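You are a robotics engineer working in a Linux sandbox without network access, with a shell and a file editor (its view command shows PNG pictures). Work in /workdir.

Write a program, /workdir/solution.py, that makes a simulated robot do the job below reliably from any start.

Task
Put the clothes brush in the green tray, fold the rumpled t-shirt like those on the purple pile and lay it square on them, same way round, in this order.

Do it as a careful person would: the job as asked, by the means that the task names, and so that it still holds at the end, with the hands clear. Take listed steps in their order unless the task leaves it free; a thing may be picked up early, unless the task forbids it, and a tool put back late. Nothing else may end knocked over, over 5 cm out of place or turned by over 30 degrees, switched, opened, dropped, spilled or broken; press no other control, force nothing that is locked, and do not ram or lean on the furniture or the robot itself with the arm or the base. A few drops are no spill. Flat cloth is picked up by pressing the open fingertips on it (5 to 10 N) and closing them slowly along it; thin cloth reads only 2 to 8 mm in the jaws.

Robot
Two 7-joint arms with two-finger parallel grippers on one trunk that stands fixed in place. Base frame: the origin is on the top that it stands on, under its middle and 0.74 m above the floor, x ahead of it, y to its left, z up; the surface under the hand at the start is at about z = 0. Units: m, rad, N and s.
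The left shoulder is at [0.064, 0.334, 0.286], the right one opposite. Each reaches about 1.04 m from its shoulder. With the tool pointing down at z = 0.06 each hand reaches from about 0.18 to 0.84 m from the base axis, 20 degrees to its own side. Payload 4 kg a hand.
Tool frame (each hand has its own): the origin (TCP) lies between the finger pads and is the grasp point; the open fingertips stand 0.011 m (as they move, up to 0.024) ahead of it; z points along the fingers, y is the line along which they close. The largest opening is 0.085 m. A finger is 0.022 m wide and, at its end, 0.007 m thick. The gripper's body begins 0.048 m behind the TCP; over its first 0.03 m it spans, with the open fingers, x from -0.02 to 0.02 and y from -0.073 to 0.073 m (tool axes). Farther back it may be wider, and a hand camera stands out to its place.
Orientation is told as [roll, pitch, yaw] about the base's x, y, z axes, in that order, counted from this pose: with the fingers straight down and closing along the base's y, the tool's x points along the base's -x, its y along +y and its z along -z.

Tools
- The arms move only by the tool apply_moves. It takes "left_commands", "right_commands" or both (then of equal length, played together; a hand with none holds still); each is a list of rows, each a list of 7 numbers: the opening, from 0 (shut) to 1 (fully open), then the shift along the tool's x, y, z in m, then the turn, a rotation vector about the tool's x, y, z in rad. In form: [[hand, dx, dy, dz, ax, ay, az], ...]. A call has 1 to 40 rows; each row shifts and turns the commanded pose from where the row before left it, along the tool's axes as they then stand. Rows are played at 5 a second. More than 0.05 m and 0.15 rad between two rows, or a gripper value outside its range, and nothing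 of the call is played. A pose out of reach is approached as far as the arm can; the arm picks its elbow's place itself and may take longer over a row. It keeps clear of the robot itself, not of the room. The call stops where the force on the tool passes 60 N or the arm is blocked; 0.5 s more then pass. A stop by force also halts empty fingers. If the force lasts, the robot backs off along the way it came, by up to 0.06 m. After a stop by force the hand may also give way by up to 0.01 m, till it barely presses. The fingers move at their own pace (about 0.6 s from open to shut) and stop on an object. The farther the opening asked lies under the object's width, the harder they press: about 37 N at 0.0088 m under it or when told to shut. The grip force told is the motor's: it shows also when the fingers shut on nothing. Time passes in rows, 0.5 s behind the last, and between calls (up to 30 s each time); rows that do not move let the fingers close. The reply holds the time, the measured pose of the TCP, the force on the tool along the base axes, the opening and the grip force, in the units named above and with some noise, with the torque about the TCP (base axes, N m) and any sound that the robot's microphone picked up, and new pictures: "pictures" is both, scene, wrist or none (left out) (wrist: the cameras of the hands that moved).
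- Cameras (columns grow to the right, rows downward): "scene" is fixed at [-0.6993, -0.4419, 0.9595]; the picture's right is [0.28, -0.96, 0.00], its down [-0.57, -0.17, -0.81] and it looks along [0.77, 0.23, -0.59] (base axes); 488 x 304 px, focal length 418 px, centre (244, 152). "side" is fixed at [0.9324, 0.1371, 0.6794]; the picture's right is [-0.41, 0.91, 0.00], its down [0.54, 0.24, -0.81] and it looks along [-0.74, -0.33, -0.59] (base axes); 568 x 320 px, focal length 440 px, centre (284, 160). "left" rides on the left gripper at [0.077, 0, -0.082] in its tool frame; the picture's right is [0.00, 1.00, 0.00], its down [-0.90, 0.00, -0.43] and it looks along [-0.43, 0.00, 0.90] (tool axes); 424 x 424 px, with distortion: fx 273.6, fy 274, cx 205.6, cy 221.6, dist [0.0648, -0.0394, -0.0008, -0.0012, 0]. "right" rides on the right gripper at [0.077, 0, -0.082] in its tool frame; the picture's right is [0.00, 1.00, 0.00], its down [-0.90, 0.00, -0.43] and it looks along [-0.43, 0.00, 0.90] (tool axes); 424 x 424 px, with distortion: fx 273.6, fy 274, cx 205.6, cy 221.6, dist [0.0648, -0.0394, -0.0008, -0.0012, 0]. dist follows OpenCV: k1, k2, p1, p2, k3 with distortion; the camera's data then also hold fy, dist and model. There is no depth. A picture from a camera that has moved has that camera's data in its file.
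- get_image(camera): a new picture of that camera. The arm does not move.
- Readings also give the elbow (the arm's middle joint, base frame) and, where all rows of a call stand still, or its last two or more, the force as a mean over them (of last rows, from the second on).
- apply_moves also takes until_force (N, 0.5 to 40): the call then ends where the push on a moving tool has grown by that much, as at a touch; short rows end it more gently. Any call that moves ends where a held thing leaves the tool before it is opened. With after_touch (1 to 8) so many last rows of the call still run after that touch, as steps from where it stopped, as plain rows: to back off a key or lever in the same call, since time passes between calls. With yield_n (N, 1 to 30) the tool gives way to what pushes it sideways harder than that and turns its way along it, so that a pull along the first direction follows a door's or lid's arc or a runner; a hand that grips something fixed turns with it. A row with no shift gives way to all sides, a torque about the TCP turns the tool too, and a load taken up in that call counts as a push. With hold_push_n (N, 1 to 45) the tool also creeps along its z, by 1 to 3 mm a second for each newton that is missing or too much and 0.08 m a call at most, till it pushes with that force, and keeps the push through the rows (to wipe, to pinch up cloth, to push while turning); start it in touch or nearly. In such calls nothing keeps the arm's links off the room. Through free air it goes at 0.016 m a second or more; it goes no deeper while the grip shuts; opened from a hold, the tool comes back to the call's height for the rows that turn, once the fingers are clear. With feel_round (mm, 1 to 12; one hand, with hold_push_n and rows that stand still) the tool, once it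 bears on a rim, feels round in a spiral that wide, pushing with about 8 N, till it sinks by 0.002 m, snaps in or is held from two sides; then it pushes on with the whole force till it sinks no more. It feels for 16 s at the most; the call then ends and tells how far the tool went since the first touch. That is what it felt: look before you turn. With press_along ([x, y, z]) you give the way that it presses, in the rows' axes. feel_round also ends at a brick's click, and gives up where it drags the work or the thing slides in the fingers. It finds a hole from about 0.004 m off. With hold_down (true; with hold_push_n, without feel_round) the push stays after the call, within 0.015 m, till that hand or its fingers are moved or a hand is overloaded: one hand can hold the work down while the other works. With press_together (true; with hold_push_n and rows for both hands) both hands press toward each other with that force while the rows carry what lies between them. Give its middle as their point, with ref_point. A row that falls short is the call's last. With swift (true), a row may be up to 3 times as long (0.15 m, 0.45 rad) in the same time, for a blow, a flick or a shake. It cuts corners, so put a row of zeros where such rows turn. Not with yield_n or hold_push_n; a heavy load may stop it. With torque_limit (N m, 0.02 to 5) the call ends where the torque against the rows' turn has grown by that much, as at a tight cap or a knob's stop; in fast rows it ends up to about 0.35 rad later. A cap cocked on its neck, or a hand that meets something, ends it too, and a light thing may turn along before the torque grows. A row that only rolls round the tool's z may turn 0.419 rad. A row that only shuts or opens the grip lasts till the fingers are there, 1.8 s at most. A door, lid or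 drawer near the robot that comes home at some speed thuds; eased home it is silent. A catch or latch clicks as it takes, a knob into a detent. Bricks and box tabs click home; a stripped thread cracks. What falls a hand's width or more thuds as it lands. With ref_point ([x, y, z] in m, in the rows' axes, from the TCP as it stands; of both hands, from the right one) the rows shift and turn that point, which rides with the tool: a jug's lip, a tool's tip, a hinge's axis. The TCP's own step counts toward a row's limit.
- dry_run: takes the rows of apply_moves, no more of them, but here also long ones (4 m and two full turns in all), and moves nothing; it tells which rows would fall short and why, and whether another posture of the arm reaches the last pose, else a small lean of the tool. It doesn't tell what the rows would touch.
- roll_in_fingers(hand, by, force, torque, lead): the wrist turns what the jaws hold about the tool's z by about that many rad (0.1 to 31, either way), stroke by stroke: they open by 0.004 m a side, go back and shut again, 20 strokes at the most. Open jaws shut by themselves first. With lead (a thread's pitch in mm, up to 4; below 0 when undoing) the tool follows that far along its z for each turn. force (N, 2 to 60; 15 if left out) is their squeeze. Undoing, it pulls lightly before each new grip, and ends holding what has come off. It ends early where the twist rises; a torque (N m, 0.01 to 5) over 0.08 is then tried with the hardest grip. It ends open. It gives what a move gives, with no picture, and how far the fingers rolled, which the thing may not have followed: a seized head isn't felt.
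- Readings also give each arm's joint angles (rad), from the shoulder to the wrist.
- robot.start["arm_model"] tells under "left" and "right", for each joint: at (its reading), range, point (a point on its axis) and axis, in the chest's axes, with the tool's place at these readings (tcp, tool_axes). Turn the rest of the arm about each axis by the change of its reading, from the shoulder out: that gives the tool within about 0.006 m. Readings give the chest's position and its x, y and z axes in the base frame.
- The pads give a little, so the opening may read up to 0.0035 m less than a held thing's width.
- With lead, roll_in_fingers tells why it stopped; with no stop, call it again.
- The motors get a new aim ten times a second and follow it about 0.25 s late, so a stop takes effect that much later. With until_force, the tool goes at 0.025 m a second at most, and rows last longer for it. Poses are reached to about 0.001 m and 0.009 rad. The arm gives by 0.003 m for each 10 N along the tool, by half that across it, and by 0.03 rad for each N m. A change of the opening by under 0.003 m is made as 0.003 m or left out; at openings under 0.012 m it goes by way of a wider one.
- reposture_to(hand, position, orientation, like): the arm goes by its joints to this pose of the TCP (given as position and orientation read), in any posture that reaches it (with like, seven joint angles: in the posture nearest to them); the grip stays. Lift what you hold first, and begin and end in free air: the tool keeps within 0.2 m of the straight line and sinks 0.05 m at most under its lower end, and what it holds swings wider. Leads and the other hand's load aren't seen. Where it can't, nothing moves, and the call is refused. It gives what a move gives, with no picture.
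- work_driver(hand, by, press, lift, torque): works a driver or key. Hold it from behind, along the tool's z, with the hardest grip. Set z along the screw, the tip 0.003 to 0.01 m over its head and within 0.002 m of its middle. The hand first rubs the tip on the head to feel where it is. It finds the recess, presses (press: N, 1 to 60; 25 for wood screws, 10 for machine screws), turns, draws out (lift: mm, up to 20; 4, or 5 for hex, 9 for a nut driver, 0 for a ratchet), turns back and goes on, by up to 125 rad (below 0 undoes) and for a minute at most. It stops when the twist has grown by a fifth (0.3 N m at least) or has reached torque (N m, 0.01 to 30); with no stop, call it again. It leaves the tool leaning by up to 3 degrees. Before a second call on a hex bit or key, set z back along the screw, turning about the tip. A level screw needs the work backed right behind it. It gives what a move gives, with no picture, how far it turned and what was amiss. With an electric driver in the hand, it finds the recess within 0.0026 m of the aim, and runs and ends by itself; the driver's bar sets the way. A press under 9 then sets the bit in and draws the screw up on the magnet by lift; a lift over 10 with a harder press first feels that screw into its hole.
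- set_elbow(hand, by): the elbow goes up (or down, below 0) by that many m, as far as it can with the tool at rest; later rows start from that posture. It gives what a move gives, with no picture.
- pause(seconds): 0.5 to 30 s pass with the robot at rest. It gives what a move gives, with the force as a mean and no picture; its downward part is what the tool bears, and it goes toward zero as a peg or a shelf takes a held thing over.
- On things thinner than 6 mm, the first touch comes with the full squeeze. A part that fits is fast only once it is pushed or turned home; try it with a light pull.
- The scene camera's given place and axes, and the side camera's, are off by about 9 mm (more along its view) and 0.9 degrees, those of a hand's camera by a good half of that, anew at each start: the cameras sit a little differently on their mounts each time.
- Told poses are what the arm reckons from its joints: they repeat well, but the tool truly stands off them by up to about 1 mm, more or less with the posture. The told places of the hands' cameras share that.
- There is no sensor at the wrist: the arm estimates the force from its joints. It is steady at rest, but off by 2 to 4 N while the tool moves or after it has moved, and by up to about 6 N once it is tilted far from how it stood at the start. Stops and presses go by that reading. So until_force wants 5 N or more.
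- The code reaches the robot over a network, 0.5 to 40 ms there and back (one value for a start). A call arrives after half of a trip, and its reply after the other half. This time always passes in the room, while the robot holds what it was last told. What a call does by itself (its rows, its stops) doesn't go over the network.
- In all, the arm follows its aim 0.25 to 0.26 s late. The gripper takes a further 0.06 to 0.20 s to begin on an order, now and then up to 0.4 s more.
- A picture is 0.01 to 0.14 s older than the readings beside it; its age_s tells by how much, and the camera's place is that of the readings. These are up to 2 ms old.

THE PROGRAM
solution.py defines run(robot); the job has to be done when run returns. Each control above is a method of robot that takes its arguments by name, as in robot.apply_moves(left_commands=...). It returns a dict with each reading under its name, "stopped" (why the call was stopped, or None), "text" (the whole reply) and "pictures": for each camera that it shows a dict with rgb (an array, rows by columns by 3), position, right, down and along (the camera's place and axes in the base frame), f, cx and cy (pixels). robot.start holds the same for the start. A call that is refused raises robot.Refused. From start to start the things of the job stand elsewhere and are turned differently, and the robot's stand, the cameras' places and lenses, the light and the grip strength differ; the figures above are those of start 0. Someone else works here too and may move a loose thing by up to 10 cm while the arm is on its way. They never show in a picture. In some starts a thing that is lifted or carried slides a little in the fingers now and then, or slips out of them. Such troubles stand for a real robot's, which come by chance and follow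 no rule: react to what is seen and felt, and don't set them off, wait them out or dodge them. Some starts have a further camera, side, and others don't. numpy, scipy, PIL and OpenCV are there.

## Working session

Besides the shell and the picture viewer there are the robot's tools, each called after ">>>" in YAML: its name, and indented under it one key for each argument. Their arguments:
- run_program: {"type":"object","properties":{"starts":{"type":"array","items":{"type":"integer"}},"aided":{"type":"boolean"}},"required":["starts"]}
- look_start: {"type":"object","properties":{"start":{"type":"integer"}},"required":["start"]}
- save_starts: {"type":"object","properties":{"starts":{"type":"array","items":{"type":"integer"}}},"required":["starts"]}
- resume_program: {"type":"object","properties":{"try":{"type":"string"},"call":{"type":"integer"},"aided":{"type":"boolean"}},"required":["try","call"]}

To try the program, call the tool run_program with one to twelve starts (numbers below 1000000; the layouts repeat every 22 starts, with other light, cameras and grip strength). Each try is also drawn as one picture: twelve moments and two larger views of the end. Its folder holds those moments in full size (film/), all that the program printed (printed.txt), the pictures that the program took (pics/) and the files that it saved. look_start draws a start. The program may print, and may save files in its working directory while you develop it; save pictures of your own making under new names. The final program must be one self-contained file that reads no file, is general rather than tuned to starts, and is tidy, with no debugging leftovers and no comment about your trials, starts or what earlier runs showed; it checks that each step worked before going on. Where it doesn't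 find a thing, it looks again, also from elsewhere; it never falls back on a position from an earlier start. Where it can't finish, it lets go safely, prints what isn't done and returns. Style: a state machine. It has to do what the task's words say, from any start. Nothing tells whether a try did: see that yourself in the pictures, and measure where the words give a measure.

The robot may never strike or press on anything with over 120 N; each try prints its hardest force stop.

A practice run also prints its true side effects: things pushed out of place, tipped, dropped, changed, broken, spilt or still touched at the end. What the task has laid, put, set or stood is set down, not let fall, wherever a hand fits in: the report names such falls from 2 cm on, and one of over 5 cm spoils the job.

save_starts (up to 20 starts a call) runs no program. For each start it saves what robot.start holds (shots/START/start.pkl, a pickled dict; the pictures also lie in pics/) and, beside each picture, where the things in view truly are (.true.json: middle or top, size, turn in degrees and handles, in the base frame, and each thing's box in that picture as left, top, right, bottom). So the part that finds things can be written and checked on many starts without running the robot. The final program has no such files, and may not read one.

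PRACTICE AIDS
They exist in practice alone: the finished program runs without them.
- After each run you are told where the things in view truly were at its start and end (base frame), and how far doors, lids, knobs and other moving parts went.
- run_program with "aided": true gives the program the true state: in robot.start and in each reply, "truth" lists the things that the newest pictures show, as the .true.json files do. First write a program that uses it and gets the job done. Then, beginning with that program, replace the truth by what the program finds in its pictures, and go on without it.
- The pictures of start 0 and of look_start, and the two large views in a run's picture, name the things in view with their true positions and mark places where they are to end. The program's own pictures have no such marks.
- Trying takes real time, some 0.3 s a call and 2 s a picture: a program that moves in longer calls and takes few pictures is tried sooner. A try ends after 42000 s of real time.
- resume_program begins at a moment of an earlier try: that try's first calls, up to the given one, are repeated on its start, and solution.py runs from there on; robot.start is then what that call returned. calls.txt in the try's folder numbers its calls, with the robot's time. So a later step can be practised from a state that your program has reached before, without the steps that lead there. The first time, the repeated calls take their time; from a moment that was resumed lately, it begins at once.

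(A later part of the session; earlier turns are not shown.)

```bash
cd /workdir && cat dev/src/40_shirt.py; cat dev/hooks.py dev/v16.py dev/build.sh
```

```text
# ----------------------------------------------------------------------------- the shirt

# The spread shirt in its own plane: x across, y from the hem to the collar.
HEM, ARMPIT, CUFF, SLEEVE = 0.157, 0.157 + 0.25j, 0.2 + 0.243j, 0.245 + 0.322j
NECK, THROAT = 0.055 + 0.425j, 0.408j
HALF_OUTLINE = np.array([HEM, ARMPIT, CUFF, SLEEVE, NECK])
OUTLINE = np.concatenate([HALF_OUTLINE, [THROAT], -np.conj(HALF_OUTLINE[::-1])])
OFF_SHIRT = outside(drawn(OUTLINE))
MIDDLE = 0.22j
EMBLEM, EMBLEM_MIDDLE, EMBLEM_ASIDE = Box(0.289j, 1j, 0.08, 0.125), 0.282j, 0.003
# Where the shirt is taken hold of: a point, and the way in from there. Foot and yoke are on a side fold's crease.
HOLDS = {"hem": (HEM, unit(-1 + 1j)), "sleeve": (SLEEVE, unit(-1 - 0.22j)),
         "shoulder": (0.13 + 0.384j, unit(-0.51 - 0.86j)), "foot": (0.078 + 0.022j, 0), "yoke": (0.072 + 0.37j, 0)}
INSET = 0.024  # of a pinch, from the outline
STRIP_WIDTH = 0.162  # with both sides folded; it widens a little when it is lifted


def sided(own, side):
    return own if side > 0 else -np.conj(own)


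def hold_point(name, side):
    point, inward = HOLDS[name]
    return sided(point + INSET * inward, side)


@dataclass
class Lie:
    """How the shirt lies: placed at `origin`, turned by `turn`, and flat but for one crease.

    What would be to the right of the line through `crease` along `ridge` is folded over to its left.
    The fields may be arrays, to try many lies at once.
    """
    origin: complex
    turn: complex
    crease: complex = -9j
    ridge: complex = 1

    def spread(self, own):
        return self.origin + self.turn * own

    def own(self, point):
        return (point - self.origin) / self.turn

    def depth(self, point):
        return cross(self.ridge, point - self.crease)

    def across(self, point):
        return mirror(point, self.crease, self.ridge)

    def place(self, own):
        point = self.spread(own)
        return np.where(self.depth(point) < 0, self.across(point), point)

    def layers(self, point):
        """The signed distances of a point from the unfolded part and from the flap."""
        return at(OFF_SHIRT, self.own(point)), at(OFF_SHIRT, self.own(self.across(point)))

    def off(self, point):
        return np.maximum(np.minimum(*self.layers(point)), -self.depth(point))

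    def falls_open(self, first, second):
        """Whether the shirt's body is rid of the crease when it hangs from these two of its own points."""
        if self.depth(self.spread(np.array([HEM, -HEM, ARMPIT + 0.1j, -np.conj(ARMPIT + 0.1j), THROAT]))).min() > -0.015:
            return True
        sides, line = np.sign(self.depth(self.spread(np.array([first, second])))), unit(second - first)
        down = self.turn * 1j * line * np.sign(cross(line, MIDDLE - first))
        return sides[0] != sides[1] or sides[0] * cross(self.ridge, down) < -0.4


def fit_lie(mask, creased):
    """The lie that best explains a silhouette, and its misfit in metres."""
    distance, contour = outside(mask), border(mask)
    edge, outline, middle = spaced(contour, 64), spaced(OUTLINE, 56), GRID[mask].mean()
    rng = np.random.default_rng(0)

    def lies(params):
        x, y, angle, offset, slant = np.moveaxis(params[..., None], -2, 0)
        turn, ridge = np.exp(1j * angle), np.exp(1j * slant)
        return Lie(x + 1j * y - turn * MIDDLE, turn, middle - 1j * ridge * offset, ridge)

    def misfit(params):
        lie = lies(params)
        return (np.clip(at(distance, lie.place(outline)), 0, 0.04).mean(1)
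                + np.minimum(np.abs(lie.off(edge)), 0.04).mean(1))

    creases = [(9.0, 0.0)]
    if creased:
        ring = flat(cv2.approxPolyDP(np.float32(xyz(hull(contour), 0)[:, :2]), 0.01, True)[:, 0])
        sides = np.roll(ring, -1) - ring
        creases = [(cross(unit(sides[k]), middle - ring[k]), np.angle(sides[k]))
                   for k in np.argsort(-np.abs(sides))[:7] if abs(sides[k]) > 0.07]
    fits = [minimise(misfit, rng.uniform(-1, 1, (4000, 5)) * [0.12, 0.12, np.pi, 0, 0]
                     + [middle.real, middle.imag, 0, *crease], [0.02, 0.02, 0.12, 0.006, 0.03]) for crease in creases]
    params, cost = min(fits, key=lambda fit: fit[1])
    return Lie(*(complex(value[0]) for value in vars(lies(params)).values())), cost


@dataclass
class Grip:
    """A place to pinch, and the direction for the jaws to close in."""
    point: complex
    closing: complex
    height: float = 0.002  # of the fingertips
    doubt: float = 0.0  # the cost of its perhaps taking the wrong part


class Cloth:
    """The shirt as seen from above: its silhouette, what shows of its print, and the cells that were hidden."""

    def __init__(self, mask, emblem, hidden):
        self.mask, self.emblem, self.hidden, self.points = mask, emblem, hidden, GRID[mask]
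        self.middle = self.points.mean()

    @staticmethod
    def extreme(points, outward):
        reach = dot(outward, points)
        foremost = (reach > reach.max() - 0.005) & (np.abs(points - points[reach.argmax()]) < 0.04)
        return points[foremost].mean() + 0.003 * outward

    def edge(self, near, outward, breadth=FINGER_WIDTH):
        """Where a line through a point leaves the cloth."""
        offsets = (self.points - near) / outward
        offsets = offsets[(np.abs(offsets.real) < 0.06) & (np.abs(offsets.imag) < breadth / 2)]
        if not len(offsets):
            raise Setback("an edge of the shirt was not found")
        return near + outward * (offsets.real.max() + CELL / 2)

    def tip_grip(self, tip, inset=0.014):
        inward = unit(self.points[np.abs(self.points - tip) < 0.05].mean() - tip)
        return Grip(tip + inset * inward, 1j * inward)

    def tips(self):
        """The corners that stick out."""
        found = []
        for outward in np.exp(1j * np.arange(0, 2 * np.pi, 0.13)):
            tip = self.extreme(self.points, outward)
            bulk = np.mean(at(self.mask, tip + 0.04 * np.exp(1j * np.arange(0, 2 * np.pi, 0.1))))
            found.append((bulk, tip))
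        tips = []
        for bulk, tip in sorted(found, key=lambda entry: entry[0]):
            if (bulk < 0.42 or len(tips) < 2) and at(self.mask, self.tip_grip(tip, 0.012).point) \
                    and all(abs(tip - other) > 0.05 for other in tips):
                tips.append(tip)
        return tips

    def hold_grip(self, lie, hold, partner):
        """The grip on a named part, or None if the part is missing or lies amid other cloth."""
        own, inward = (sided(value, hold[1]) for value in HOLDS[hold[0]])
        point = complex(lie.place(own))
        outward, closing = (unit(point - complex(lie.place(own + 0.005 * way)))
                            for way in (inward, 1j * unit(hold_point(*partner) - hold_point(*hold))))
        near = self.points[np.abs(self.points - point) < 0.05]
        if len(near) < 30:
            return None
        if lie.depth(point) < 0.05:
            tip = self.extreme(near, lie.ridge * np.sign(dot(lie.ridge, point - self.middle)))
            return self.tip_grip(tip, 0.02) if abs(tip - point) < 0.042 and hold[0] != "shoulder" else None
        if hold[0] == "shoulder":
            near = near[np.abs(cross(outward, near - point)) < 0.012]
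        tip = self.extreme(near, outward) if len(near) else np.inf
        if abs(tip - point) > 0.035:
            return None
        if max(lie.layers(point - INSET * outward)) < 0.02:  # with both fingers well in, the upper part comes alone
            return None if hold[0] == "shoulder" else Grip(tip - 1.6 * INSET * outward, outward, doubt=3.0)
        return Grip(tip - INSET * outward, outward if hold[0] == "hem" else closing)  # a pleat along it rolls a hem

    def crease_grips(self, lie, side, last=False):
        """The grips for folding one side under. The `last` side makes up for the other being wide or narrow."""
        points = {}
        for name in ("foot", "yoke"):
            own = hold_point(name, side)
            if last:
                opposite = lie.own(self.edge(lie.spread(hold_point(name, -side)), -side * lie.turn))
                own += 0.6 * side * np.clip(STRIP_WIDTH / 2 - abs(opposite.real), -0.016, 0.01)
            points[name] = lie.spread(own)
        points["foot"] = self.edge(points["foot"], -1j * lie.turn) + 1j * lie.turn * HOLDS["foot"][0].imag
        return {name: Grip(point, lie.turn) for name, point in points.items()}

    def squared(self, along):
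        """A strip's box, with its axis near `along`, and how far its long edges bulge out of straight lines."""
        for _ in range(3):
            offsets = (self.points - self.middle) / along
            start, end = np.quantile(offsets.real, [0.002, 0.998])
            places = np.linspace(start + 0.02, end - 0.035, 16)
            lines, bulges = [], []
            for side in (1, -1):
                edge = side * np.array([(side * offsets.imag[np.abs(offsets.real - x) < 0.008]).max() for x in places])
                seen = ~at(self.hidden, self.middle + along * (places + 1j * (edge + side * 0.01)))
                seen |= seen.sum() < 5
                lines.append(np.polyval(stats.siegelslopes(edge[seen], places[seen]), places))
                bulges.append(seen * side * (edge - lines[-1]))
            slope, shift = np.polyfit(places, np.mean(lines, 0), 1)
            box = Box(self.middle + along * ((start + end) / 2 * (1 + 1j * slope) + 1j * shift),
                      along * unit(1 + 1j * slope), end - start + CELL / 2, np.max(lines[0] - lines[1] + sum(bulges)))
            along = box.along
        return box, np.array(bulges)

    def neat_strip(self, along):
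        """The box of the shirt, collar towards `along`, if both its sides are neatly folded; or else None."""
        box, bulges = self.squared(along)
        emblem = (GRID[self.emblem] - box.centre) / box.along
        straight = bulges.max() < 0.015 and bulges.min() > -0.03 and bulges[:, 7:].min() > -0.016
        sized = -0.016 < box.width - STRIP_WIDTH < 0.029 and abs(box.length - NECK.imag) < 0.025
        centred = len(emblem) > 30 and abs(emblem.imag.mean() - EMBLEM_ASIDE) < 0.017
        return box if straight and sized and centred else None

    def trunk_lie(self, pivot, near, turn=0j, side=0):
        """The lie that puts an own point near a place and fits the body's edges, or those of one side of it."""
        trunk = spaced(OUTLINE, 100)
        trunk = trunk[(np.abs(trunk.real) < HEM + 0.001) & (side * trunk.real > -0.055)]
        centre, turn, _ = fit_outline(trunk - pivot, self.mask, self.hidden, near, 0.03, turn)
        return Lie(centre - turn * pivot, turn)

    def is_flat(self, lie, side):
        """Whether one side of the body and its middle lie flat; the sleeve may be tucked in."""
        off, across = lie.off(GRID), side * lie.own(GRID).real
        missing = (outside(self.mask | self.hidden) > 0.004) & (off < -0.01) & (across > -0.055) & (across < 0.125)
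        return area(missing) < 2e-4 and area(self.mask & (off > 0.03) & (across > -0.055)) < 3e-4

    def ready_side(self, side):
        """The lie of the shirt if it is face up and this side can be folded, or else None."""
        if area(self.emblem) < 8e-4:
            return None
        emblem = GRID[self.emblem].mean()
        lie = self.trunk_lie(EMBLEM_MIDDLE, emblem, side=side)
        pleated = np.ptp(lie.own(GRID[self.emblem]).real) < 0.88 * EMBLEM.width
        in_place = abs(lie.own(emblem) - EMBLEM_MIDDLE) < 0.026
        return lie if in_place and not pleated and self.is_flat(lie, side) else None

    def is_folded(self, lie, side):
        """Whether this side is folded at its crease, and the other side's sleeve lies out."""
        sleeve = lie.spread(-side * 0.176 + 1j * np.linspace(0.25, 0.34, 10))
        beyond = self.mask & (side * lie.own(GRID).real > STRIP_WIDTH / 2 + 0.017)
        return area(beyond) < 3e-4 and at(self.mask | self.hidden, sleeve).any()

    def face(self, lie):
        """1 if the unfolded part lies with its print up, -1 if down, 0 if that can't be told."""
        printed = GRID[self.emblem]
        near_emblem = EMBLEM.mask(0.025)
        up, down = (at(near_emblem, lie.own(points)).sum() * CELL ** 2 for points in (printed, lie.across(printed)))
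        if max(up, down) > 4e-4:
            return 1 if up > down else -1
        own = GRID[EMBLEM.mask()]
        bare = np.maximum(*lie.layers(lie.place(own))) > 0.015
        if bare.mean() < 0.3:
            return 0
        return -1 if np.median(lie.depth(lie.spread(own[bare]))) > 0 else 1




# ============================================================ development hooks (not in the final program)
import builtins,re,os,pickle,time
_log=open('log.txt','a',buffering=1)
def print(*a): builtins.print(*a,file=_log)
START=int((re.findall(r'start(\d+)',os.getcwd()) or ['0'])[-1])
def _v(a,n): return '['+' '.join('%.*f'%(n,x) for x in a)+']'
def _c(z): return '(%.3f,%.3f)'%(np.real(z),np.imag(z))
_send=Arms.send
def send(self,commands,options):
    t0=self.reply['t']; w=time.time(); m=_send(self,commands,options); r=self.reply
    print('   t%.1f +%.1f r%.0f n%d'%(r['t'],r['t']-t0,time.time()-w,len(next(iter(commands.values())))),*[k[:5] for k,v in options.items() if v],*['%s %s F%s w%.1f dq%s'%(h[0],_v(r[h+'_position'],3),_v(r[h+'_ft_force'],0),1e3*r[h+'_grip_width'],_v((self.joints(h)-posture(h,*self.measured(h))[0])[[0,2,4]],1)) for h in HANDS if h+'_commands' in commands],'miss %.0f'%(1e3*m) if m>0.008 else '',(r['stopped'] or '').split(';')[0][:110])
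    extra=[l for l in r['text'].split('\n') if l and not l.startswith(('t:','left_','right_','chest','stopped')) and 'joints allow' not in l]
    if extra: print('      !',' | '.join(extra)[:400])
    return m
Arms.send=send
class Spy:
    def __init__(s,r): s.r=r
    def __getattr__(s,k): return getattr(s.r,k)
    def reposture_to(s,**k):
        w=time.time()
        try: r=s.r.reposture_to(**k)
        except s.r.Refused as e: print('      ! reposture refused',k['hand'],_v(k['position'],2),str(e)[:200]); raise
        print('   t%.1f r%.0f repost'%(r['t'],time.time()-w),k['hand'][0],_v(r[k['hand']+'_position'],3),'dq %.2f'%np.abs(np.array(r[k['hand']+'_joint angles'])-k['like']).max(),r['stopped'] or ''); return r
_init=Job.__init__
def __init__(self,robot): _init(self,Spy(robot))
Job.__init__=__init__
RUN=int((re.findall(r'runs/(\d+)_',os.getcwd()) or ['0'])[-1])
_look=Eyes.look; LAST=[]
def look(self,points,height=0.66,unlike=()):
    v=_look(self,points,height,unlike); LAST.append(v); del LAST[:-3]; return v
Eyes.look=look
_me=mounting_error
def mounting_error(v): e=_me(v); print('mount',_v(e*1e3,0)); return e
_aim=Job.aim_at_brush
def aim_at_brush(self,hand,top): s=_aim(self,hand,top); print('  aim',_c(s)); return s
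Job.aim_at_brush=aim_at_brush
NIMG=[0]
def picture(job,name,z=0.004,lines=(),dots=(),centre=None,view=None):
    v=view or LAST[-1]; im=v.from_above(z,v.picture['rgb'])[:,:,::-1]; K=2
    c=job.cloth.middle if centre is None else centre; i,j=cell(c); i=int(np.clip(i,90,309)); j=int(np.clip(j,90,459))
    fine=GRID[i-90,j-90]+CELL/K*(np.arange(180*K)[:,None]+1j*np.arange(180*K))
    im=cv2.remap(v.picture['rgb'],*v.pixels(xyz(fine,z)),cv2.INTER_CUBIC)[:,:,::-1].copy()
    def px(p): q=(np.atleast_1d(p)-fine[0,0])/CELL*K; return np.int32(np.round(np.stack([q.imag,q.real],-1)))
    for l,col in lines: cv2.polylines(im,[px(l)],False,col,1)
    for d,col in dots: cv2.circle(im,px(d)[0].tolist(),3,col,1)
    im=np.ascontiguousarray(im[::-1,::-1]); cv2.putText(im,'%d %s'%(START,name),(3,352),0,0.45,(255,255,255),1)
    NIMG[0]+=1; cv2.imwrite('d_%02d.png'%NIMG[0],im); print('picture',NIMG[0],name)
_pinch=Job.pinch
def pinch(self,plan,thick=False,opening=0.04):
    lines=[]; dots=[]
    if plan.paths:
        for h,(P,A) in plan.paths.items():
            col=(0,255,0) if h=='left' else (0,128,255); p=flat(P[1]+TIP/2*A[1][:,2]); lines+=[(p+np.array([-0.02,0.02])*flat(A[1][:,1]),col)]; dots+=[(flat(P[-3]),col)]
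            print('  plan',h,_c(p),'->',_c(flat(P[-3])),'lean %.2f max %.2f end %.2f cost %.2f'%(np.arccos(-A[1][2,2]),np.arccos(-A[1:-1,2,2]).max(),np.arccos(-A[-3][2,2]),plan.cost))
    if STATE[0]=='fold_first': self.lie=self.ready[self.first_side]
    if STATE[0] in('spread','fold_first','fold_second'): lines.append((self.lie.place(spaced(OUTLINE,150)),(0,200,200)))
    if STATE[0]=='stack': lines.append((self.strip.corners()[[0,1,2,3,0]],(0,200,200)))
    tag=STATE[0]+('_'+''.join(n[:2] for n,_ in self.hangs[-1]) if STATE[0]=='spread' else '')
    picture(self,tag+' %.1f'%plan.cost,lines=lines,dots=dots,view=SHIRTVIEW[0])
    _pinch(self,plan,thick,opening)
Job.pinch=pinch
_sqd=Cloth.squared
def squared(self,along):
    b,r=_sqd(self,along); o=(self.points-b.centre)/b.along; print('  squared %.3f x %.3f ragged %.0f/%.0f turn %.1f'%(b.length,b.width,1e3*r.max(),1e3*r.min(),np.degrees(np.angle(b.along/along))),'widths',_v([1e3*np.ptp(o.imag[np.abs(o.real-y)<0.008]) if (np.abs(o.real-y)<0.008).any() else 0 for y in(-.19,-.1,0,.1,.165)],0),'print',_c(((GRID[self.emblem]-b.centre)/b.along).mean()) if self.emblem.any() else ''); return b,r
Cloth.squared=squared
def film(self,name,at_=None):
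    for cam in [c for c in('scene','side') if c in self.arms.robot.start['pictures']][-1:]:
        try: p=self.arms.robot.get_image(camera=cam)['pictures'][cam]
        except KeyError: return
        o=np.array([p['right'],p['down'],p['along']])@(at_-p['position']); u,v=o[:2]/o[2]*p['f']+[p['cx'],p['cy']]; k=0.45*p['f']/o[2]/360
        im=cv2.warpAffine(p['rgb'][:,:,::-1],np.array([[k,0,u-180*k],[0,k,v-180*k]]),(360,360),flags=cv2.INTER_CUBIC|cv2.WARP_INVERSE_MAP)
        cv2.putText(im,'%d %s'%(START,name),(3,352),0,0.5,(255,255,255),1); cv2.imwrite('f_%02d_%s.png'%(NIMG[0],name),im)
def pile_picture(job,name,z=0.07):
    v=LAST[-1]; pile=job.site.pile; N=360; size=0.34; t=np.linspace(-size/2,size/2,N); fine=pile.centre+pile.along*(-t[:,None]-1j*t[None,:])
    im=cv2.remap(v.picture['rgb'],*v.pixels(xyz(fine,z)),cv2.INTER_CUBIC)[:,:,::-1].copy(); q=(pile.corners()-pile.centre)/pile.along
    cv2.polylines(im,[np.int32(np.round(np.stack([-q.imag/size+.5,-q.real/size+.5],-1)*(N-1)))],True,(0,255,255),1)
    cv2.putText(im,'%d %s'%(START,name),(3,352),0,0.5,(255,255,255),1); cv2.imwrite('p_%02d_%s.png'%(NIMG[0],name),im)
    pickle.dump((v.picture,v.axes,v.labels,pile.__dict__),open('p_%02d_%s.pkl'%(NIMG[0],name),'wb'))
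_sb=Job.see_brush
def see_brush(self):
    b,t=_sb(self); o=(b.corners()-self.site.tray.centre)/self.site.tray.along; print('  brush',_c(b.centre),'%.3f x %.3f top %.3f in tray %.3f %.3f'%(b.length,b.width,t,np.abs(o.real).max(),np.abs(o.imag).max())); return b,t
Job.see_brush=see_brush
_sp=Job.see_pile
def see_pile(self): r=_sp(self); pile_picture(self,'before',0.058); return r
Job.see_pile=see_pile
_cs=Job.check_stack
def check_stack(self):
    try: return _cs(self)
    finally:
        pile_picture(self,'after'); film(self,'after',xyz(self.site.pile.centre,0.05)); pile=self.site.pile; L=LAST[-1].from_above(PILE_HEIGHT+0.012); o=(GRID[patches(solid(L==PURPLE)&pile.mask(0.1),0)[0]]-pile.centre)/pile.along; e=print_on(pile,L)
        print('  stack along %.0f %.0f across %.0f %.0f'%tuple(1e3*np.array([o.real.min(),o.real.max(),o.imag.min(),o.imag.max()])),'print',_c((e-self.pile_print)/pile.along) if e else None)
Job.check_stack=check_stack
_so=Job.start_over
def start_over(self,reason): picture(self,'bad',view=SHIRTVIEW[0],lines=[(self.lie.place(spaced(OUTLINE,150)),(0,200,200))] if self.lie else []); return _so(self,reason)
Job.start_over=start_over
SHIRTVIEW=[None]; _see=Job.see_shirt
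def see_shirt(self):
    n=[0]; first=[]; old=self.eyes.look
    def l(*a,**k): v=old(*a,**k); first.append(v); return v
    self.eyes.look=l
    try: c=_see(self)
    finally: del self.eyes.look
    SHIRTVIEW[0]=first[0]; b=Box.around(c.mask); print('shirt area %.4f box %.3f x %.3f print %.4f views %d'%(area(c.mask),b.length,b.width,area(c.emblem),len(first)),_c(c.middle))
    pickle.dump((np.packbits(c.mask),np.packbits(c.emblem),np.packbits(c.hidden),self.site.pile.__dict__,self.site.tray.__dict__),open('m_%02d.pkl'%(NIMG[0]+1),'wb')); return c
Job.see_shirt=see_shirt
_fit=fit_lie
def fit_lie(mask,creased):
    l,c=_fit(mask,creased); print('  fit',creased,'%.1f'%(1e3*c)); return l,c
_isf=Cloth.is_folded
def is_folded(self,lie,side):
    r=_isf(self,lie,side); own=lie.own(self.points); print('  folded',r,side,*[_v([1e3*(s*own.real)[np.abs(own.imag-y)<0.012].max(initial=0) for y in(.02,.11,.2,.29,.37)],0) for s in(side,-side)],'y %.0f %.0f'%(1e3*own.imag.min(),1e3*own.imag.max()),'print',_c(lie.own(GRID[self.emblem]).mean()) if self.emblem.any() else '')
    return r
Cloth.is_folded=is_folded
STATE=['']
def _wrap(name):
    f=getattr(Job,name)
    def g(self):
        STATE[0]=name; print('==',name,'t',self.arms.reply['t'])
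        try: return f(self)
        except (ValueError,IndexError):
            import traceback; print('   TRACE',traceback.format_exc()); raise
    g.__name__=name; setattr(Job,name,g)
_arr=Site.arrange
def arrange(self,pile,tray): print('  pile',_c(pile.centre),'%.0f'%np.degrees(np.angle(pile.along)),'tray',_c(tray.centre)); _arr(self,pile,tray)
Site.arrange=arrange
def finish_hooks():
    for n in [n for n in 'survey take_brush place_brush check_brush inspect make_out draw_out open_strip spread fold_first check_first fold_second check_strip stack check_stack take_off'.split() if hasattr(Job,n)]: _wrap(n)
Job.MAX_PINCHES=30
#!/bin/bash
# usage: build.sh [variant file]  -> dev build with hooks; build.sh final -> clean build
cd /workdir
if [ "$1" = final ]; then cat dev/src/*.py > solution.py; else cat dev/src/*.py dev/hooks.py $1 > solution.py; echo "finish_hooks()" >> solution.py; fi
python3 -m py_compile solution.py && wc -l solution.py
```

```bash
cd /workdir && cat dev/src/30_sight.py
```

```text
# ----------------------------------------------------------------------------- seeing

UNSEEN, TABLE, FLOOR, PURPLE, GREEN, WOOD, ELSE = range(7)
WOODEN = (WOOD, FLOOR)  # pale wood has the colour of the floor
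PILE_HEIGHT, TRAY_HEIGHT, BRUSH_HEIGHT, FURNITURE_HEIGHT = 0.062, 0.025, 0.034, 0.13
PILE_LENGTH, PILE_WIDTH, TRAY_LENGTH, TRAY_WIDTH = 0.229, 0.189, 0.212, 0.132
# A folded shirt from above, collar towards +x.
PILE_OUTLINE = np.array([-0.11, -0.107 - 0.083j, 0.09 - 0.09j, 0.109 - 0.049j, 0.098, 0.109 + 0.049j, 0.09 + 0.09j,
                         -0.107 + 0.083j])
MOUNT_PLAY = np.array([0.003, 0.003, 0.005, 0.006, 0.006, 0.006])  # a hand camera's usual shift and turn
FREE_ROWS = 250  # the fingers cover the hand cameras' pictures below this row


def colours(rgb):
    """Warmth, greenness and brightness; the first two do not depend on the exposure."""
    red, green, blue = np.moveaxis(cv2.GaussianBlur(np.float32(rgb), (0, 0), 1.0) + 4, -1, 0)
    return np.log(red / blue), np.log(green * green / (red * blue)), (red + green + blue) / 3


def table_colour(pictures):
    """Warmth and greenness of the table, the least warm of the large bright surfaces."""
    warmth, greenness, brightness = np.concatenate([colours(p["rgb"][:FREE_ROWS]) for p in pictures], 1)
    bright = (brightness > 0.6 * np.percentile(brightness, 90)) & (np.abs(greenness) < 0.4) & (warmth > -0.3)
    table = bright & (np.abs(warmth - np.percentile(warmth[bright], 10)) < 0.08)
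    return np.median(warmth[table]), np.median(greenness[table])


class View:
    """A hand camera's picture, with each pixel sorted by what it shows."""

    def __init__(self, picture, robot_balls, finger_width, white, error=np.zeros(6)):
        self.picture = picture
        self.mount(error)
        warmth, greenness, brightness = colours(picture["rgb"])
        warmth, greenness = warmth - white[0], greenness - white[1]
        neutral = (np.abs(warmth) < 0.2) & (np.abs(greenness) < 0.2)
        self.light = brightness / (np.percentile(brightness[neutral], 90) if neutral.any() else 128)
        self.labels = np.select(
            [neutral & (self.light > 0.35),
             (greenness < -0.55) & (np.abs(warmth) < 0.45),
             greenness > 0.7,
             (warmth > 0.25) & (warmth < 0.76) & (np.abs(greenness - 0.1) < 0.2) & (self.light > 0.25),
             (warmth > 0.7) & (greenness > -0.1) & (self.light > 0.35)],
            [TABLE, PURPLE, GREEN, FLOOR, WOOD], ELSE).astype(np.uint8)
        self.hide_robot(robot_balls, finger_width)

    def mount(self, error):
        """Correct the camera's told place and axes by a shift and a turn in its own frame."""
        axes = np.array([self.picture["right"], self.picture["down"], self.picture["along"]])
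        self.position = self.picture["position"] + error[:3] @ axes
        self.axes = Rotation.from_rotvec(error[3:]).as_matrix().T @ axes
        return self

    def grain(self, blur):
        """The fine shading of the table in this picture."""
        table = np.float32(self.labels == TABLE)
        fine, coarse = (cv2.GaussianBlur(np.log(self.light) * table, (0, 0), size)
                        / (cv2.GaussianBlur(table, (0, 0), size) + 1e-6) for size in (blur, 3 * blur))
        return fine - coarse

    def hide_robot(self, balls, finger_width):
        self.labels[-14:] = UNSEEN
        if finger_width > 0.08:
            self.labels[FREE_ROWS:, :118] = self.labels[FREE_ROWS:, 292:] = UNSEEN
        else:
            self.labels[FREE_ROWS - 10:] = UNSEEN
        for first, second in zip(balls[:-1], balls[1:]):
            for ball in np.linspace(first, second, 4) if np.linalg.norm(first - second) < 0.13 else [first]:
                offset = self.axes @ (ball[:3] - self.position)
                if offset[2] > 0.08 and np.hypot(*offset[:2]) < 1.3 * offset[2]:
                    radius = self.picture["f"] * (ball[3] + 0.008) * np.linalg.norm(offset) / offset[2] ** 2
                    cv2.circle(self.labels, [int(v) for v in self.pixels(ball[:3])], int(radius), UNSEEN, -1)

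    def pixels(self, positions):
        offset = (positions - self.position) @ self.axes.T
        x, y = np.clip(np.moveaxis(offset[..., :2] / np.maximum(offset[..., 2:], 1e-3), -1, 0), -1.3, 1.3)
        k1, k2, p1, p2, k3 = self.picture.get("dist", np.zeros(5))
        r2 = x * x + y * y
        gain = 1 + r2 * (k1 + r2 * (k2 + r2 * k3))
        x, y = x * gain + 2 * p1 * x * y + p2 * (r2 + 2 * x * x), y * gain + p1 * (r2 + 2 * y * y) + 2 * p2 * x * y
        return (np.float32(x * self.picture["f"] + self.picture["cx"]),
                np.float32(y * self.picture.get("fy", self.picture["f"]) + self.picture["cy"]))

    def from_above(self, height=0.0, image=None):
        """The labels (or another image of the picture's size) on the grid, at this height."""
        blend = cv2.INTER_NEAREST if image is None else cv2.INTER_LINEAR
        return cv2.remap(self.labels if image is None else image, *self.pixels(xyz(GRID, height)), blend)

    def shadow(self, box, height):
        """The cells that a box of this height covers or hides."""
        eye = flat(self.position)
        top = eye + (box.corners(0.012) - eye) * self.position[2] / (self.position[2] - height)
        return drawn(hull(np.append(box.corners(0.012), top)))


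def merged(views, height=0.0):
    """Labels on the grid, each from the first view that sees the cell."""
    labels = np.zeros(GRID.shape, np.uint8)
    for view in views:
        labels = np.where(labels == UNSEEN, view.from_above(height), labels)
    return labels


def solid(mask, gap=0.014):
    """A mask with its print, holes and specks removed."""
    return opened(ndimage.binary_fill_holes(closed(ndimage.binary_opening(mask), gap)), 0.004)


def mounting_error(views):
    """A camera's shift and turn on its mount: those that make the table's grain agree in all its views."""
    bare = np.array([outside(view.from_above() != TABLE) > 0.025 for view in views])[:, ::2, ::2]
    shared = bare.sum(0) > 1
    if shared.sum() < 300:
        return np.zeros(6)
    bare, points, error = bare[:, shared], xyz(GRID[::2, ::2][shared], 0), np.zeros(6)

    def disagreement(guess):
        shades = np.array([ndimage.map_coordinates(grain, view.mount(guess * MOUNT_PLAY).pixels(points)[::-1], order=1)
                           for view, grain in zip(views, grains)])
        return (shades - (shades * bare).sum(0) / bare.sum(0))[bare]

    for blur in (4, 4, 4, 4, 2.5, 2.5, 2.5, 2.5, 1.5, 1.5, 1.5, 1.5, 1.5, 1.5):
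        grains = [view.grain(blur) for view in views]
        misfit = disagreement(error)
        weight = 1 / np.hypot(9 * np.median(np.abs(misfit)) + 1e-6, 3 * misfit)
        slopes = 2 * weight * [disagreement(error + step) - disagreement(error - step) for step in np.eye(6) / 4]
        error -= 1.6 * np.linalg.solve(slopes @ slopes.T + np.eye(6), slopes @ (weight * misfit) + error)
    return error * MOUNT_PLAY if np.abs(error).max() < 5 else np.zeros(6)


def camera_pose(point, height, yaw, pitch=0.0):
    """The tool's pose that puts its camera there, looking down with the picture's top towards `yaw`."""
    axes = tool_axes(yaw, (CAMERA_PITCH + pitch) * np.exp(1j * np.asarray(yaw)))
    return xyz(point, height) - axes @ CAMERA_IN_TOOL, axes


class Eyes:
    """Takes the hand cameras to where they see what is asked for."""

    def __init__(self, robot, arms):
        self.robot, self.arms = robot, arms
        self.white, self.error = {}, {}

    def shoot(self, hand):
        balls = np.vstack([body(hand, self.arms.joints(hand))[:9], body(OTHER[hand], self.arms.joints(OTHER[hand])),
                           MAST_BALLS])
        return self.robot.get_image(camera=hand)["pictures"][hand], balls, self.arms.width(hand)

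    def view(self, hand):
        return View(*self.shoot(hand), self.white[hand], self.error[hand])

    def survey(self, distance=0.3):
        """Views all round both arms. They also tell each camera's colours and how it sits."""
        shots = {hand: [] for hand in HANDS}
        for swings, yaw in (((0.2, 0.2), 0.55), ((0.2, 0.2), -0.55), ((1.1, -0.4), 0), ((1.1, -1.1), 0),
                            ((-0.4, 1.1), 0), ((-1.1, 1.1), 0)):
            goals = {}
            for hand, swing, side in zip(HANDS, swings, (1, -1)):
                goals[hand] = camera_pose(BASE[hand] + distance * np.exp(1j * side * swing), 0.64,
                                          side * (swing + yaw))
            self.arms.travel(goals)
            for hand in HANDS:
                shots[hand].append(self.shoot(hand))
        for hand in HANDS:
            self.white[hand] = table_colour([shot[0] for shot in shots[hand]])
            self.error[hand] = mounting_error([View(*shot, self.white[hand]) for shot in shots[hand]])
        return [View(*shot, self.white[hand], self.error[hand]) for hand in HANDS for shot in shots[hand]]

    def look(self, points, height=0.66, unlike=()):
        """One view that shows as many of the points as can be, from elsewhere than the views `unlike`."""
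        points = np.atleast_1d(points)
        points = points[::len(points) // 80 + 1]
        distance, swing, yaw, pitch = (values.ravel() for values in np.meshgrid(
            np.arange(0.18, 0.8, 0.05), np.arange(-1.5, 1.55, 0.15), [-0.5, 0, 0.5], [-0.35, -0.15, 0, 0.2]))
        options = []
        for hand in HANDS:
            eye = BASE[hand] + distance * np.exp(1j * swing)
            positions, axes = camera_pose(eye, height, swing + yaw, pitch)
            joints, strain = posture(hand, positions, axes)
            rays = (xyz(points, 0) - xyz(eye, height)[:, None]) @ axes @ turn_about(1, -CAMERA_PITCH)
            up, side = rays[..., 0] / rays[..., 2], np.abs(rays[..., 1] / rays[..., 2])
            missed = np.minimum(ramp(up, 0.55, 0.8) + ramp(up, 0.08, -0.1) + ramp(side, 0.5, 0.74), 1).mean(1)
            behind = np.minimum(ramp(off_segment(BASE[OTHER[hand]], eye[:, None], points), 0.12, 0.05), 1).mean(1)
            cost = 6 * (missed + behind) + 2 * strain + np.abs(points.mean() - eye) / height
            for view in unlike:
                cost += 3 * (np.abs(flat(view.position) - eye) < 0.12)
            balls = body(hand, joints, Arms.ELBOW_SLACK)
            room = np.minimum(self.arms.site.gap(balls), gap_between(balls, body(OTHER[hand], RESTS[OTHER[hand]])))
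            best = np.argmin(cost + 99 * (room < 0.04))
            options.append((cost[best] + 4 * self.arms.holds(hand), hand, positions[best], axes[best]))
        _, hand, position, axes = min(options, key=lambda option: option[0])
        self.arms.travel({hand: (position, axes)})
        return self.view(hand)


def fit_outline(outline, mask, unseen, near, search, along=0j):
    """Where, near a point, the points of an outline lie best on a mask's edge: centre, direction and misfit.

    If `along` is given, the direction is roughly that.
    """
    distance, seen = outside(mask), outside(unseen) > 0.012

    def misfit(params):
        place, turn = params[:, :1] + 1j * params[:, 1:2], np.exp(1j * params[:, 2:])
        edge, inner = (place + turn * outline * scale for scale in (1, 0.6))
        return (np.where(at(seen, edge), np.minimum(np.abs(between_cells(distance, edge)), 0.014), 0.012).mean(1)
                + 0.03 * (at(seen, inner) & ~at(mask, inner)).mean(1)
                + 0.004 * abs(along) * ramp(np.abs(np.angle(turn[:, 0] * np.conj(along))), 0.6, 1.2))

    guesses = np.random.default_rng(0).uniform(-1, 1, (3000, 3)) * [search, search, np.pi] + [near.real, near.imag, 0]
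    (x, y, angle), cost = minimise(misfit, guesses, [0.012, 0.012, 0.12], keep=8)
    return complex(x, y), np.exp(1j * angle), cost


def find_tray(views, within):
    """The green tray's rim, or None."""
    labels = merged(views, TRAY_HEIGHT - 0.004)
    rim = Box(0j, 1, TRAY_LENGTH, TRAY_WIDTH)
    for patch in patches(solid(labels == GREEN, 0.03) & within, 0.015):
        centre, along, misfit = fit_outline(spaced(rim.corners(), 48), patch, labels == UNSEEN, GRID[patch].mean(), 0.03)
        if misfit < 0.006:
            return replace(rim, centre=centre, along=along)
    return None


def find_brush(views, within, height):
    """The brush's wooden back, taken to be at this height; or None."""
    labels = merged(views, height)
    for patch in patches(opened(closed(np.isin(labels, WOODEN), 0.004), 0.004) & within, 0.0015):
        box = Box.around(patch)
        if 0.115 < box.length < 0.19 and box.width < 0.075 and np.mean(labels[patch] == WOOD) > 0.15:
            return box
    return None


def print_on(pile, labels):
    """The middle of the print that shows on the pile, or None."""
    emblem = pile.mask(-0.018) & np.isin(labels, (TABLE, ELSE))
    return GRID[emblem].mean() if area(emblem) > 3e-4 else None


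def find_pile(views, near, search=0.12):
    """The pile near a point, with `along` towards its collar, and how ill the outline fits."""
    top, foot = merged(views, PILE_HEIGHT - 0.012), merged(views, 0.01)
    gap = 0.025 if area((top == WOOD) & (np.abs(GRID - near) < 0.12)) > 0.002 else 0.008
    purple = solid(np.isin(top, (PURPLE, WOOD)), gap) & solid(np.isin(foot, (PURPLE, WOOD, UNSEEN)), gap)
    outline = spaced(PILE_OUTLINE, 48)
    centre, along, misfit = fit_outline(outline, purple, top == UNSEEN, near, search)
    emblem = print_on(Box(centre, along, PILE_WIDTH, PILE_WIDTH), top)
    if emblem is not None and abs(centre - emblem) > 0.012:
        centre, along, misfit = fit_outline(outline, purple, top == UNSEEN, centre, 0.03, unit(centre - emblem))
    return Box(centre, along, PILE_LENGTH, PILE_WIDTH), misfit


def pick_out_pile(views, within):
    """Of the purple things in view, the one that is squared up or has the brush on it; or None."""
    top, options = merged(views, PILE_HEIGHT), [(0.01, None)]
    for patch in patches(opened(solid(np.isin(top, (PURPLE, WOOD)) & within), 0.03), 0.02):
        if area(patch & (top == PURPLE)) > 0.012:
            near = GRID[patch].mean()
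            pile, misfit = find_pile(sorted(views, key=lambda view: abs(flat(view.position) - near)), near, 0.2)
            options.append((misfit - 0.006 * (area(pile.mask() & (top == WOOD)) > 0.002), pile))
    return min(options, key=lambda option: option[0])[1]


class Site:
    """The table top and what stands on it."""

    def __init__(self):
        self.surface = np.zeros(GRID.shape, bool)
        self.furniture, self.tall = np.zeros(GRID.shape), np.ones(GRID.shape)  # distances from them
        self.obstacles = [(self.furniture, FURNITURE_HEIGHT)]
        self.pile = self.tray = self.clear = self.room = self.ease = None

    def chart(self, views):
        """Find the table top, and the furniture on and around it. What stands beyond the table may be tall."""
        labels = np.array([view.from_above() for view in views])
        seen = (labels != UNSEEN).sum(0)

        def mostly(*kinds):
            return np.isin(labels, kinds).sum(0) > 0.5 * seen

        things = solid(np.isin(labels, (PURPLE, GREEN)).sum(0) > 0.25 * seen, 0.035)
        robot = np.min([np.abs(GRID - point) for point in (0, *BASE.values())], 0) < 0.1
        tops = patches(opened(closed(mostly(TABLE) | things | robot, 0.015), 0.03), 0.2)
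        bare = opened(mostly(TABLE), 0.015) & (tops[0] if tops else False)
        if area(bare) < 0.1:
            raise Setback("the table was not found")
        extent = drawn(hull(GRID[bare]))
        self.surface = tops[0] & extent
        furniture = opened(~self.surface & ~(mostly(FLOOR, TABLE) & ~extent), 0.008)
        own_space = np.min([np.abs(GRID - base) for base in BASE.values()], 0) < 0.42
        beyond = (outside(extent) > 0.06) & (outside(opened(furniture & (seen > 0), 0.012)) < 0.1)
        self.furniture, self.tall = outside(furniture), outside(beyond & ~own_space)
        self.obstacles = [(self.furniture, FURNITURE_HEIGHT), (self.tall, 2.0)]

    def within(self, margin=0.03):
        return outside(self.surface) < margin

    def arrange(self, pile, tray):
        """Note where the pile and the tray stand, and so where cloth may lie and hands may work."""
        self.pile, self.tray = pile, tray
        off_pile, off_tray, edge = outside(pile.mask(0.006)), outside(tray.mask()), -outside(self.surface)
        self.obstacles[2:] = [(off_pile, PILE_HEIGHT), (off_tray, BRUSH_HEIGHT + 0.004)]
        self.clear = np.min([self.furniture, off_pile, off_tray,
                             *(np.abs(GRID - point) - 0.055 for point in (0, *BASE.values()))], 0)
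        self.room = np.minimum(self.clear, edge + 0.015)
        cramped = (ramp(self.furniture, 0.11, 0.06) + ramp(off_pile, 0.06, 0.025) + ramp(off_tray, 0.05, 0.02)
                   + ramp(edge, 0.045, 0.015))
        self.ease = {}
        for hand, base in BASE.items():
            reach = np.abs(GRID - base)
            self.ease[hand] = np.minimum(9, cramped + ramp(reach, 0.66, 0.85) + ramp(reach, 0.28, 0.16)
                                         + ramp(off_segment(0, base, GRID), 0.18, 0.115)
                                         + ramp(off_segment(BASE[OTHER[hand]], base, GRID), 0.2, 0.13))

    def gap(self, balls):
        """The least room between an arm and the site, the mast or its own fixed column."""
        own = gap_between(balls[..., -len(HAND_BALLS):, :], balls[..., :4, :]) - 0.04
        balls = balls[..., 4:, :]
        cells, heights = cell(flat(balls)), balls[..., 2]
        gaps = np.min([np.hypot(np.maximum(distance[cells], 0), np.maximum(heights - height, 0))
                       for distance, height in self.obstacles], 0) - balls[..., 3]
        table = (heights - balls[..., 3])[..., :-FINGER_BALLS]
        return np.min([gaps.min(-1), table.min(-1), gap_between(balls, MAST_BALLS) - 0.01, own], 0)
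```

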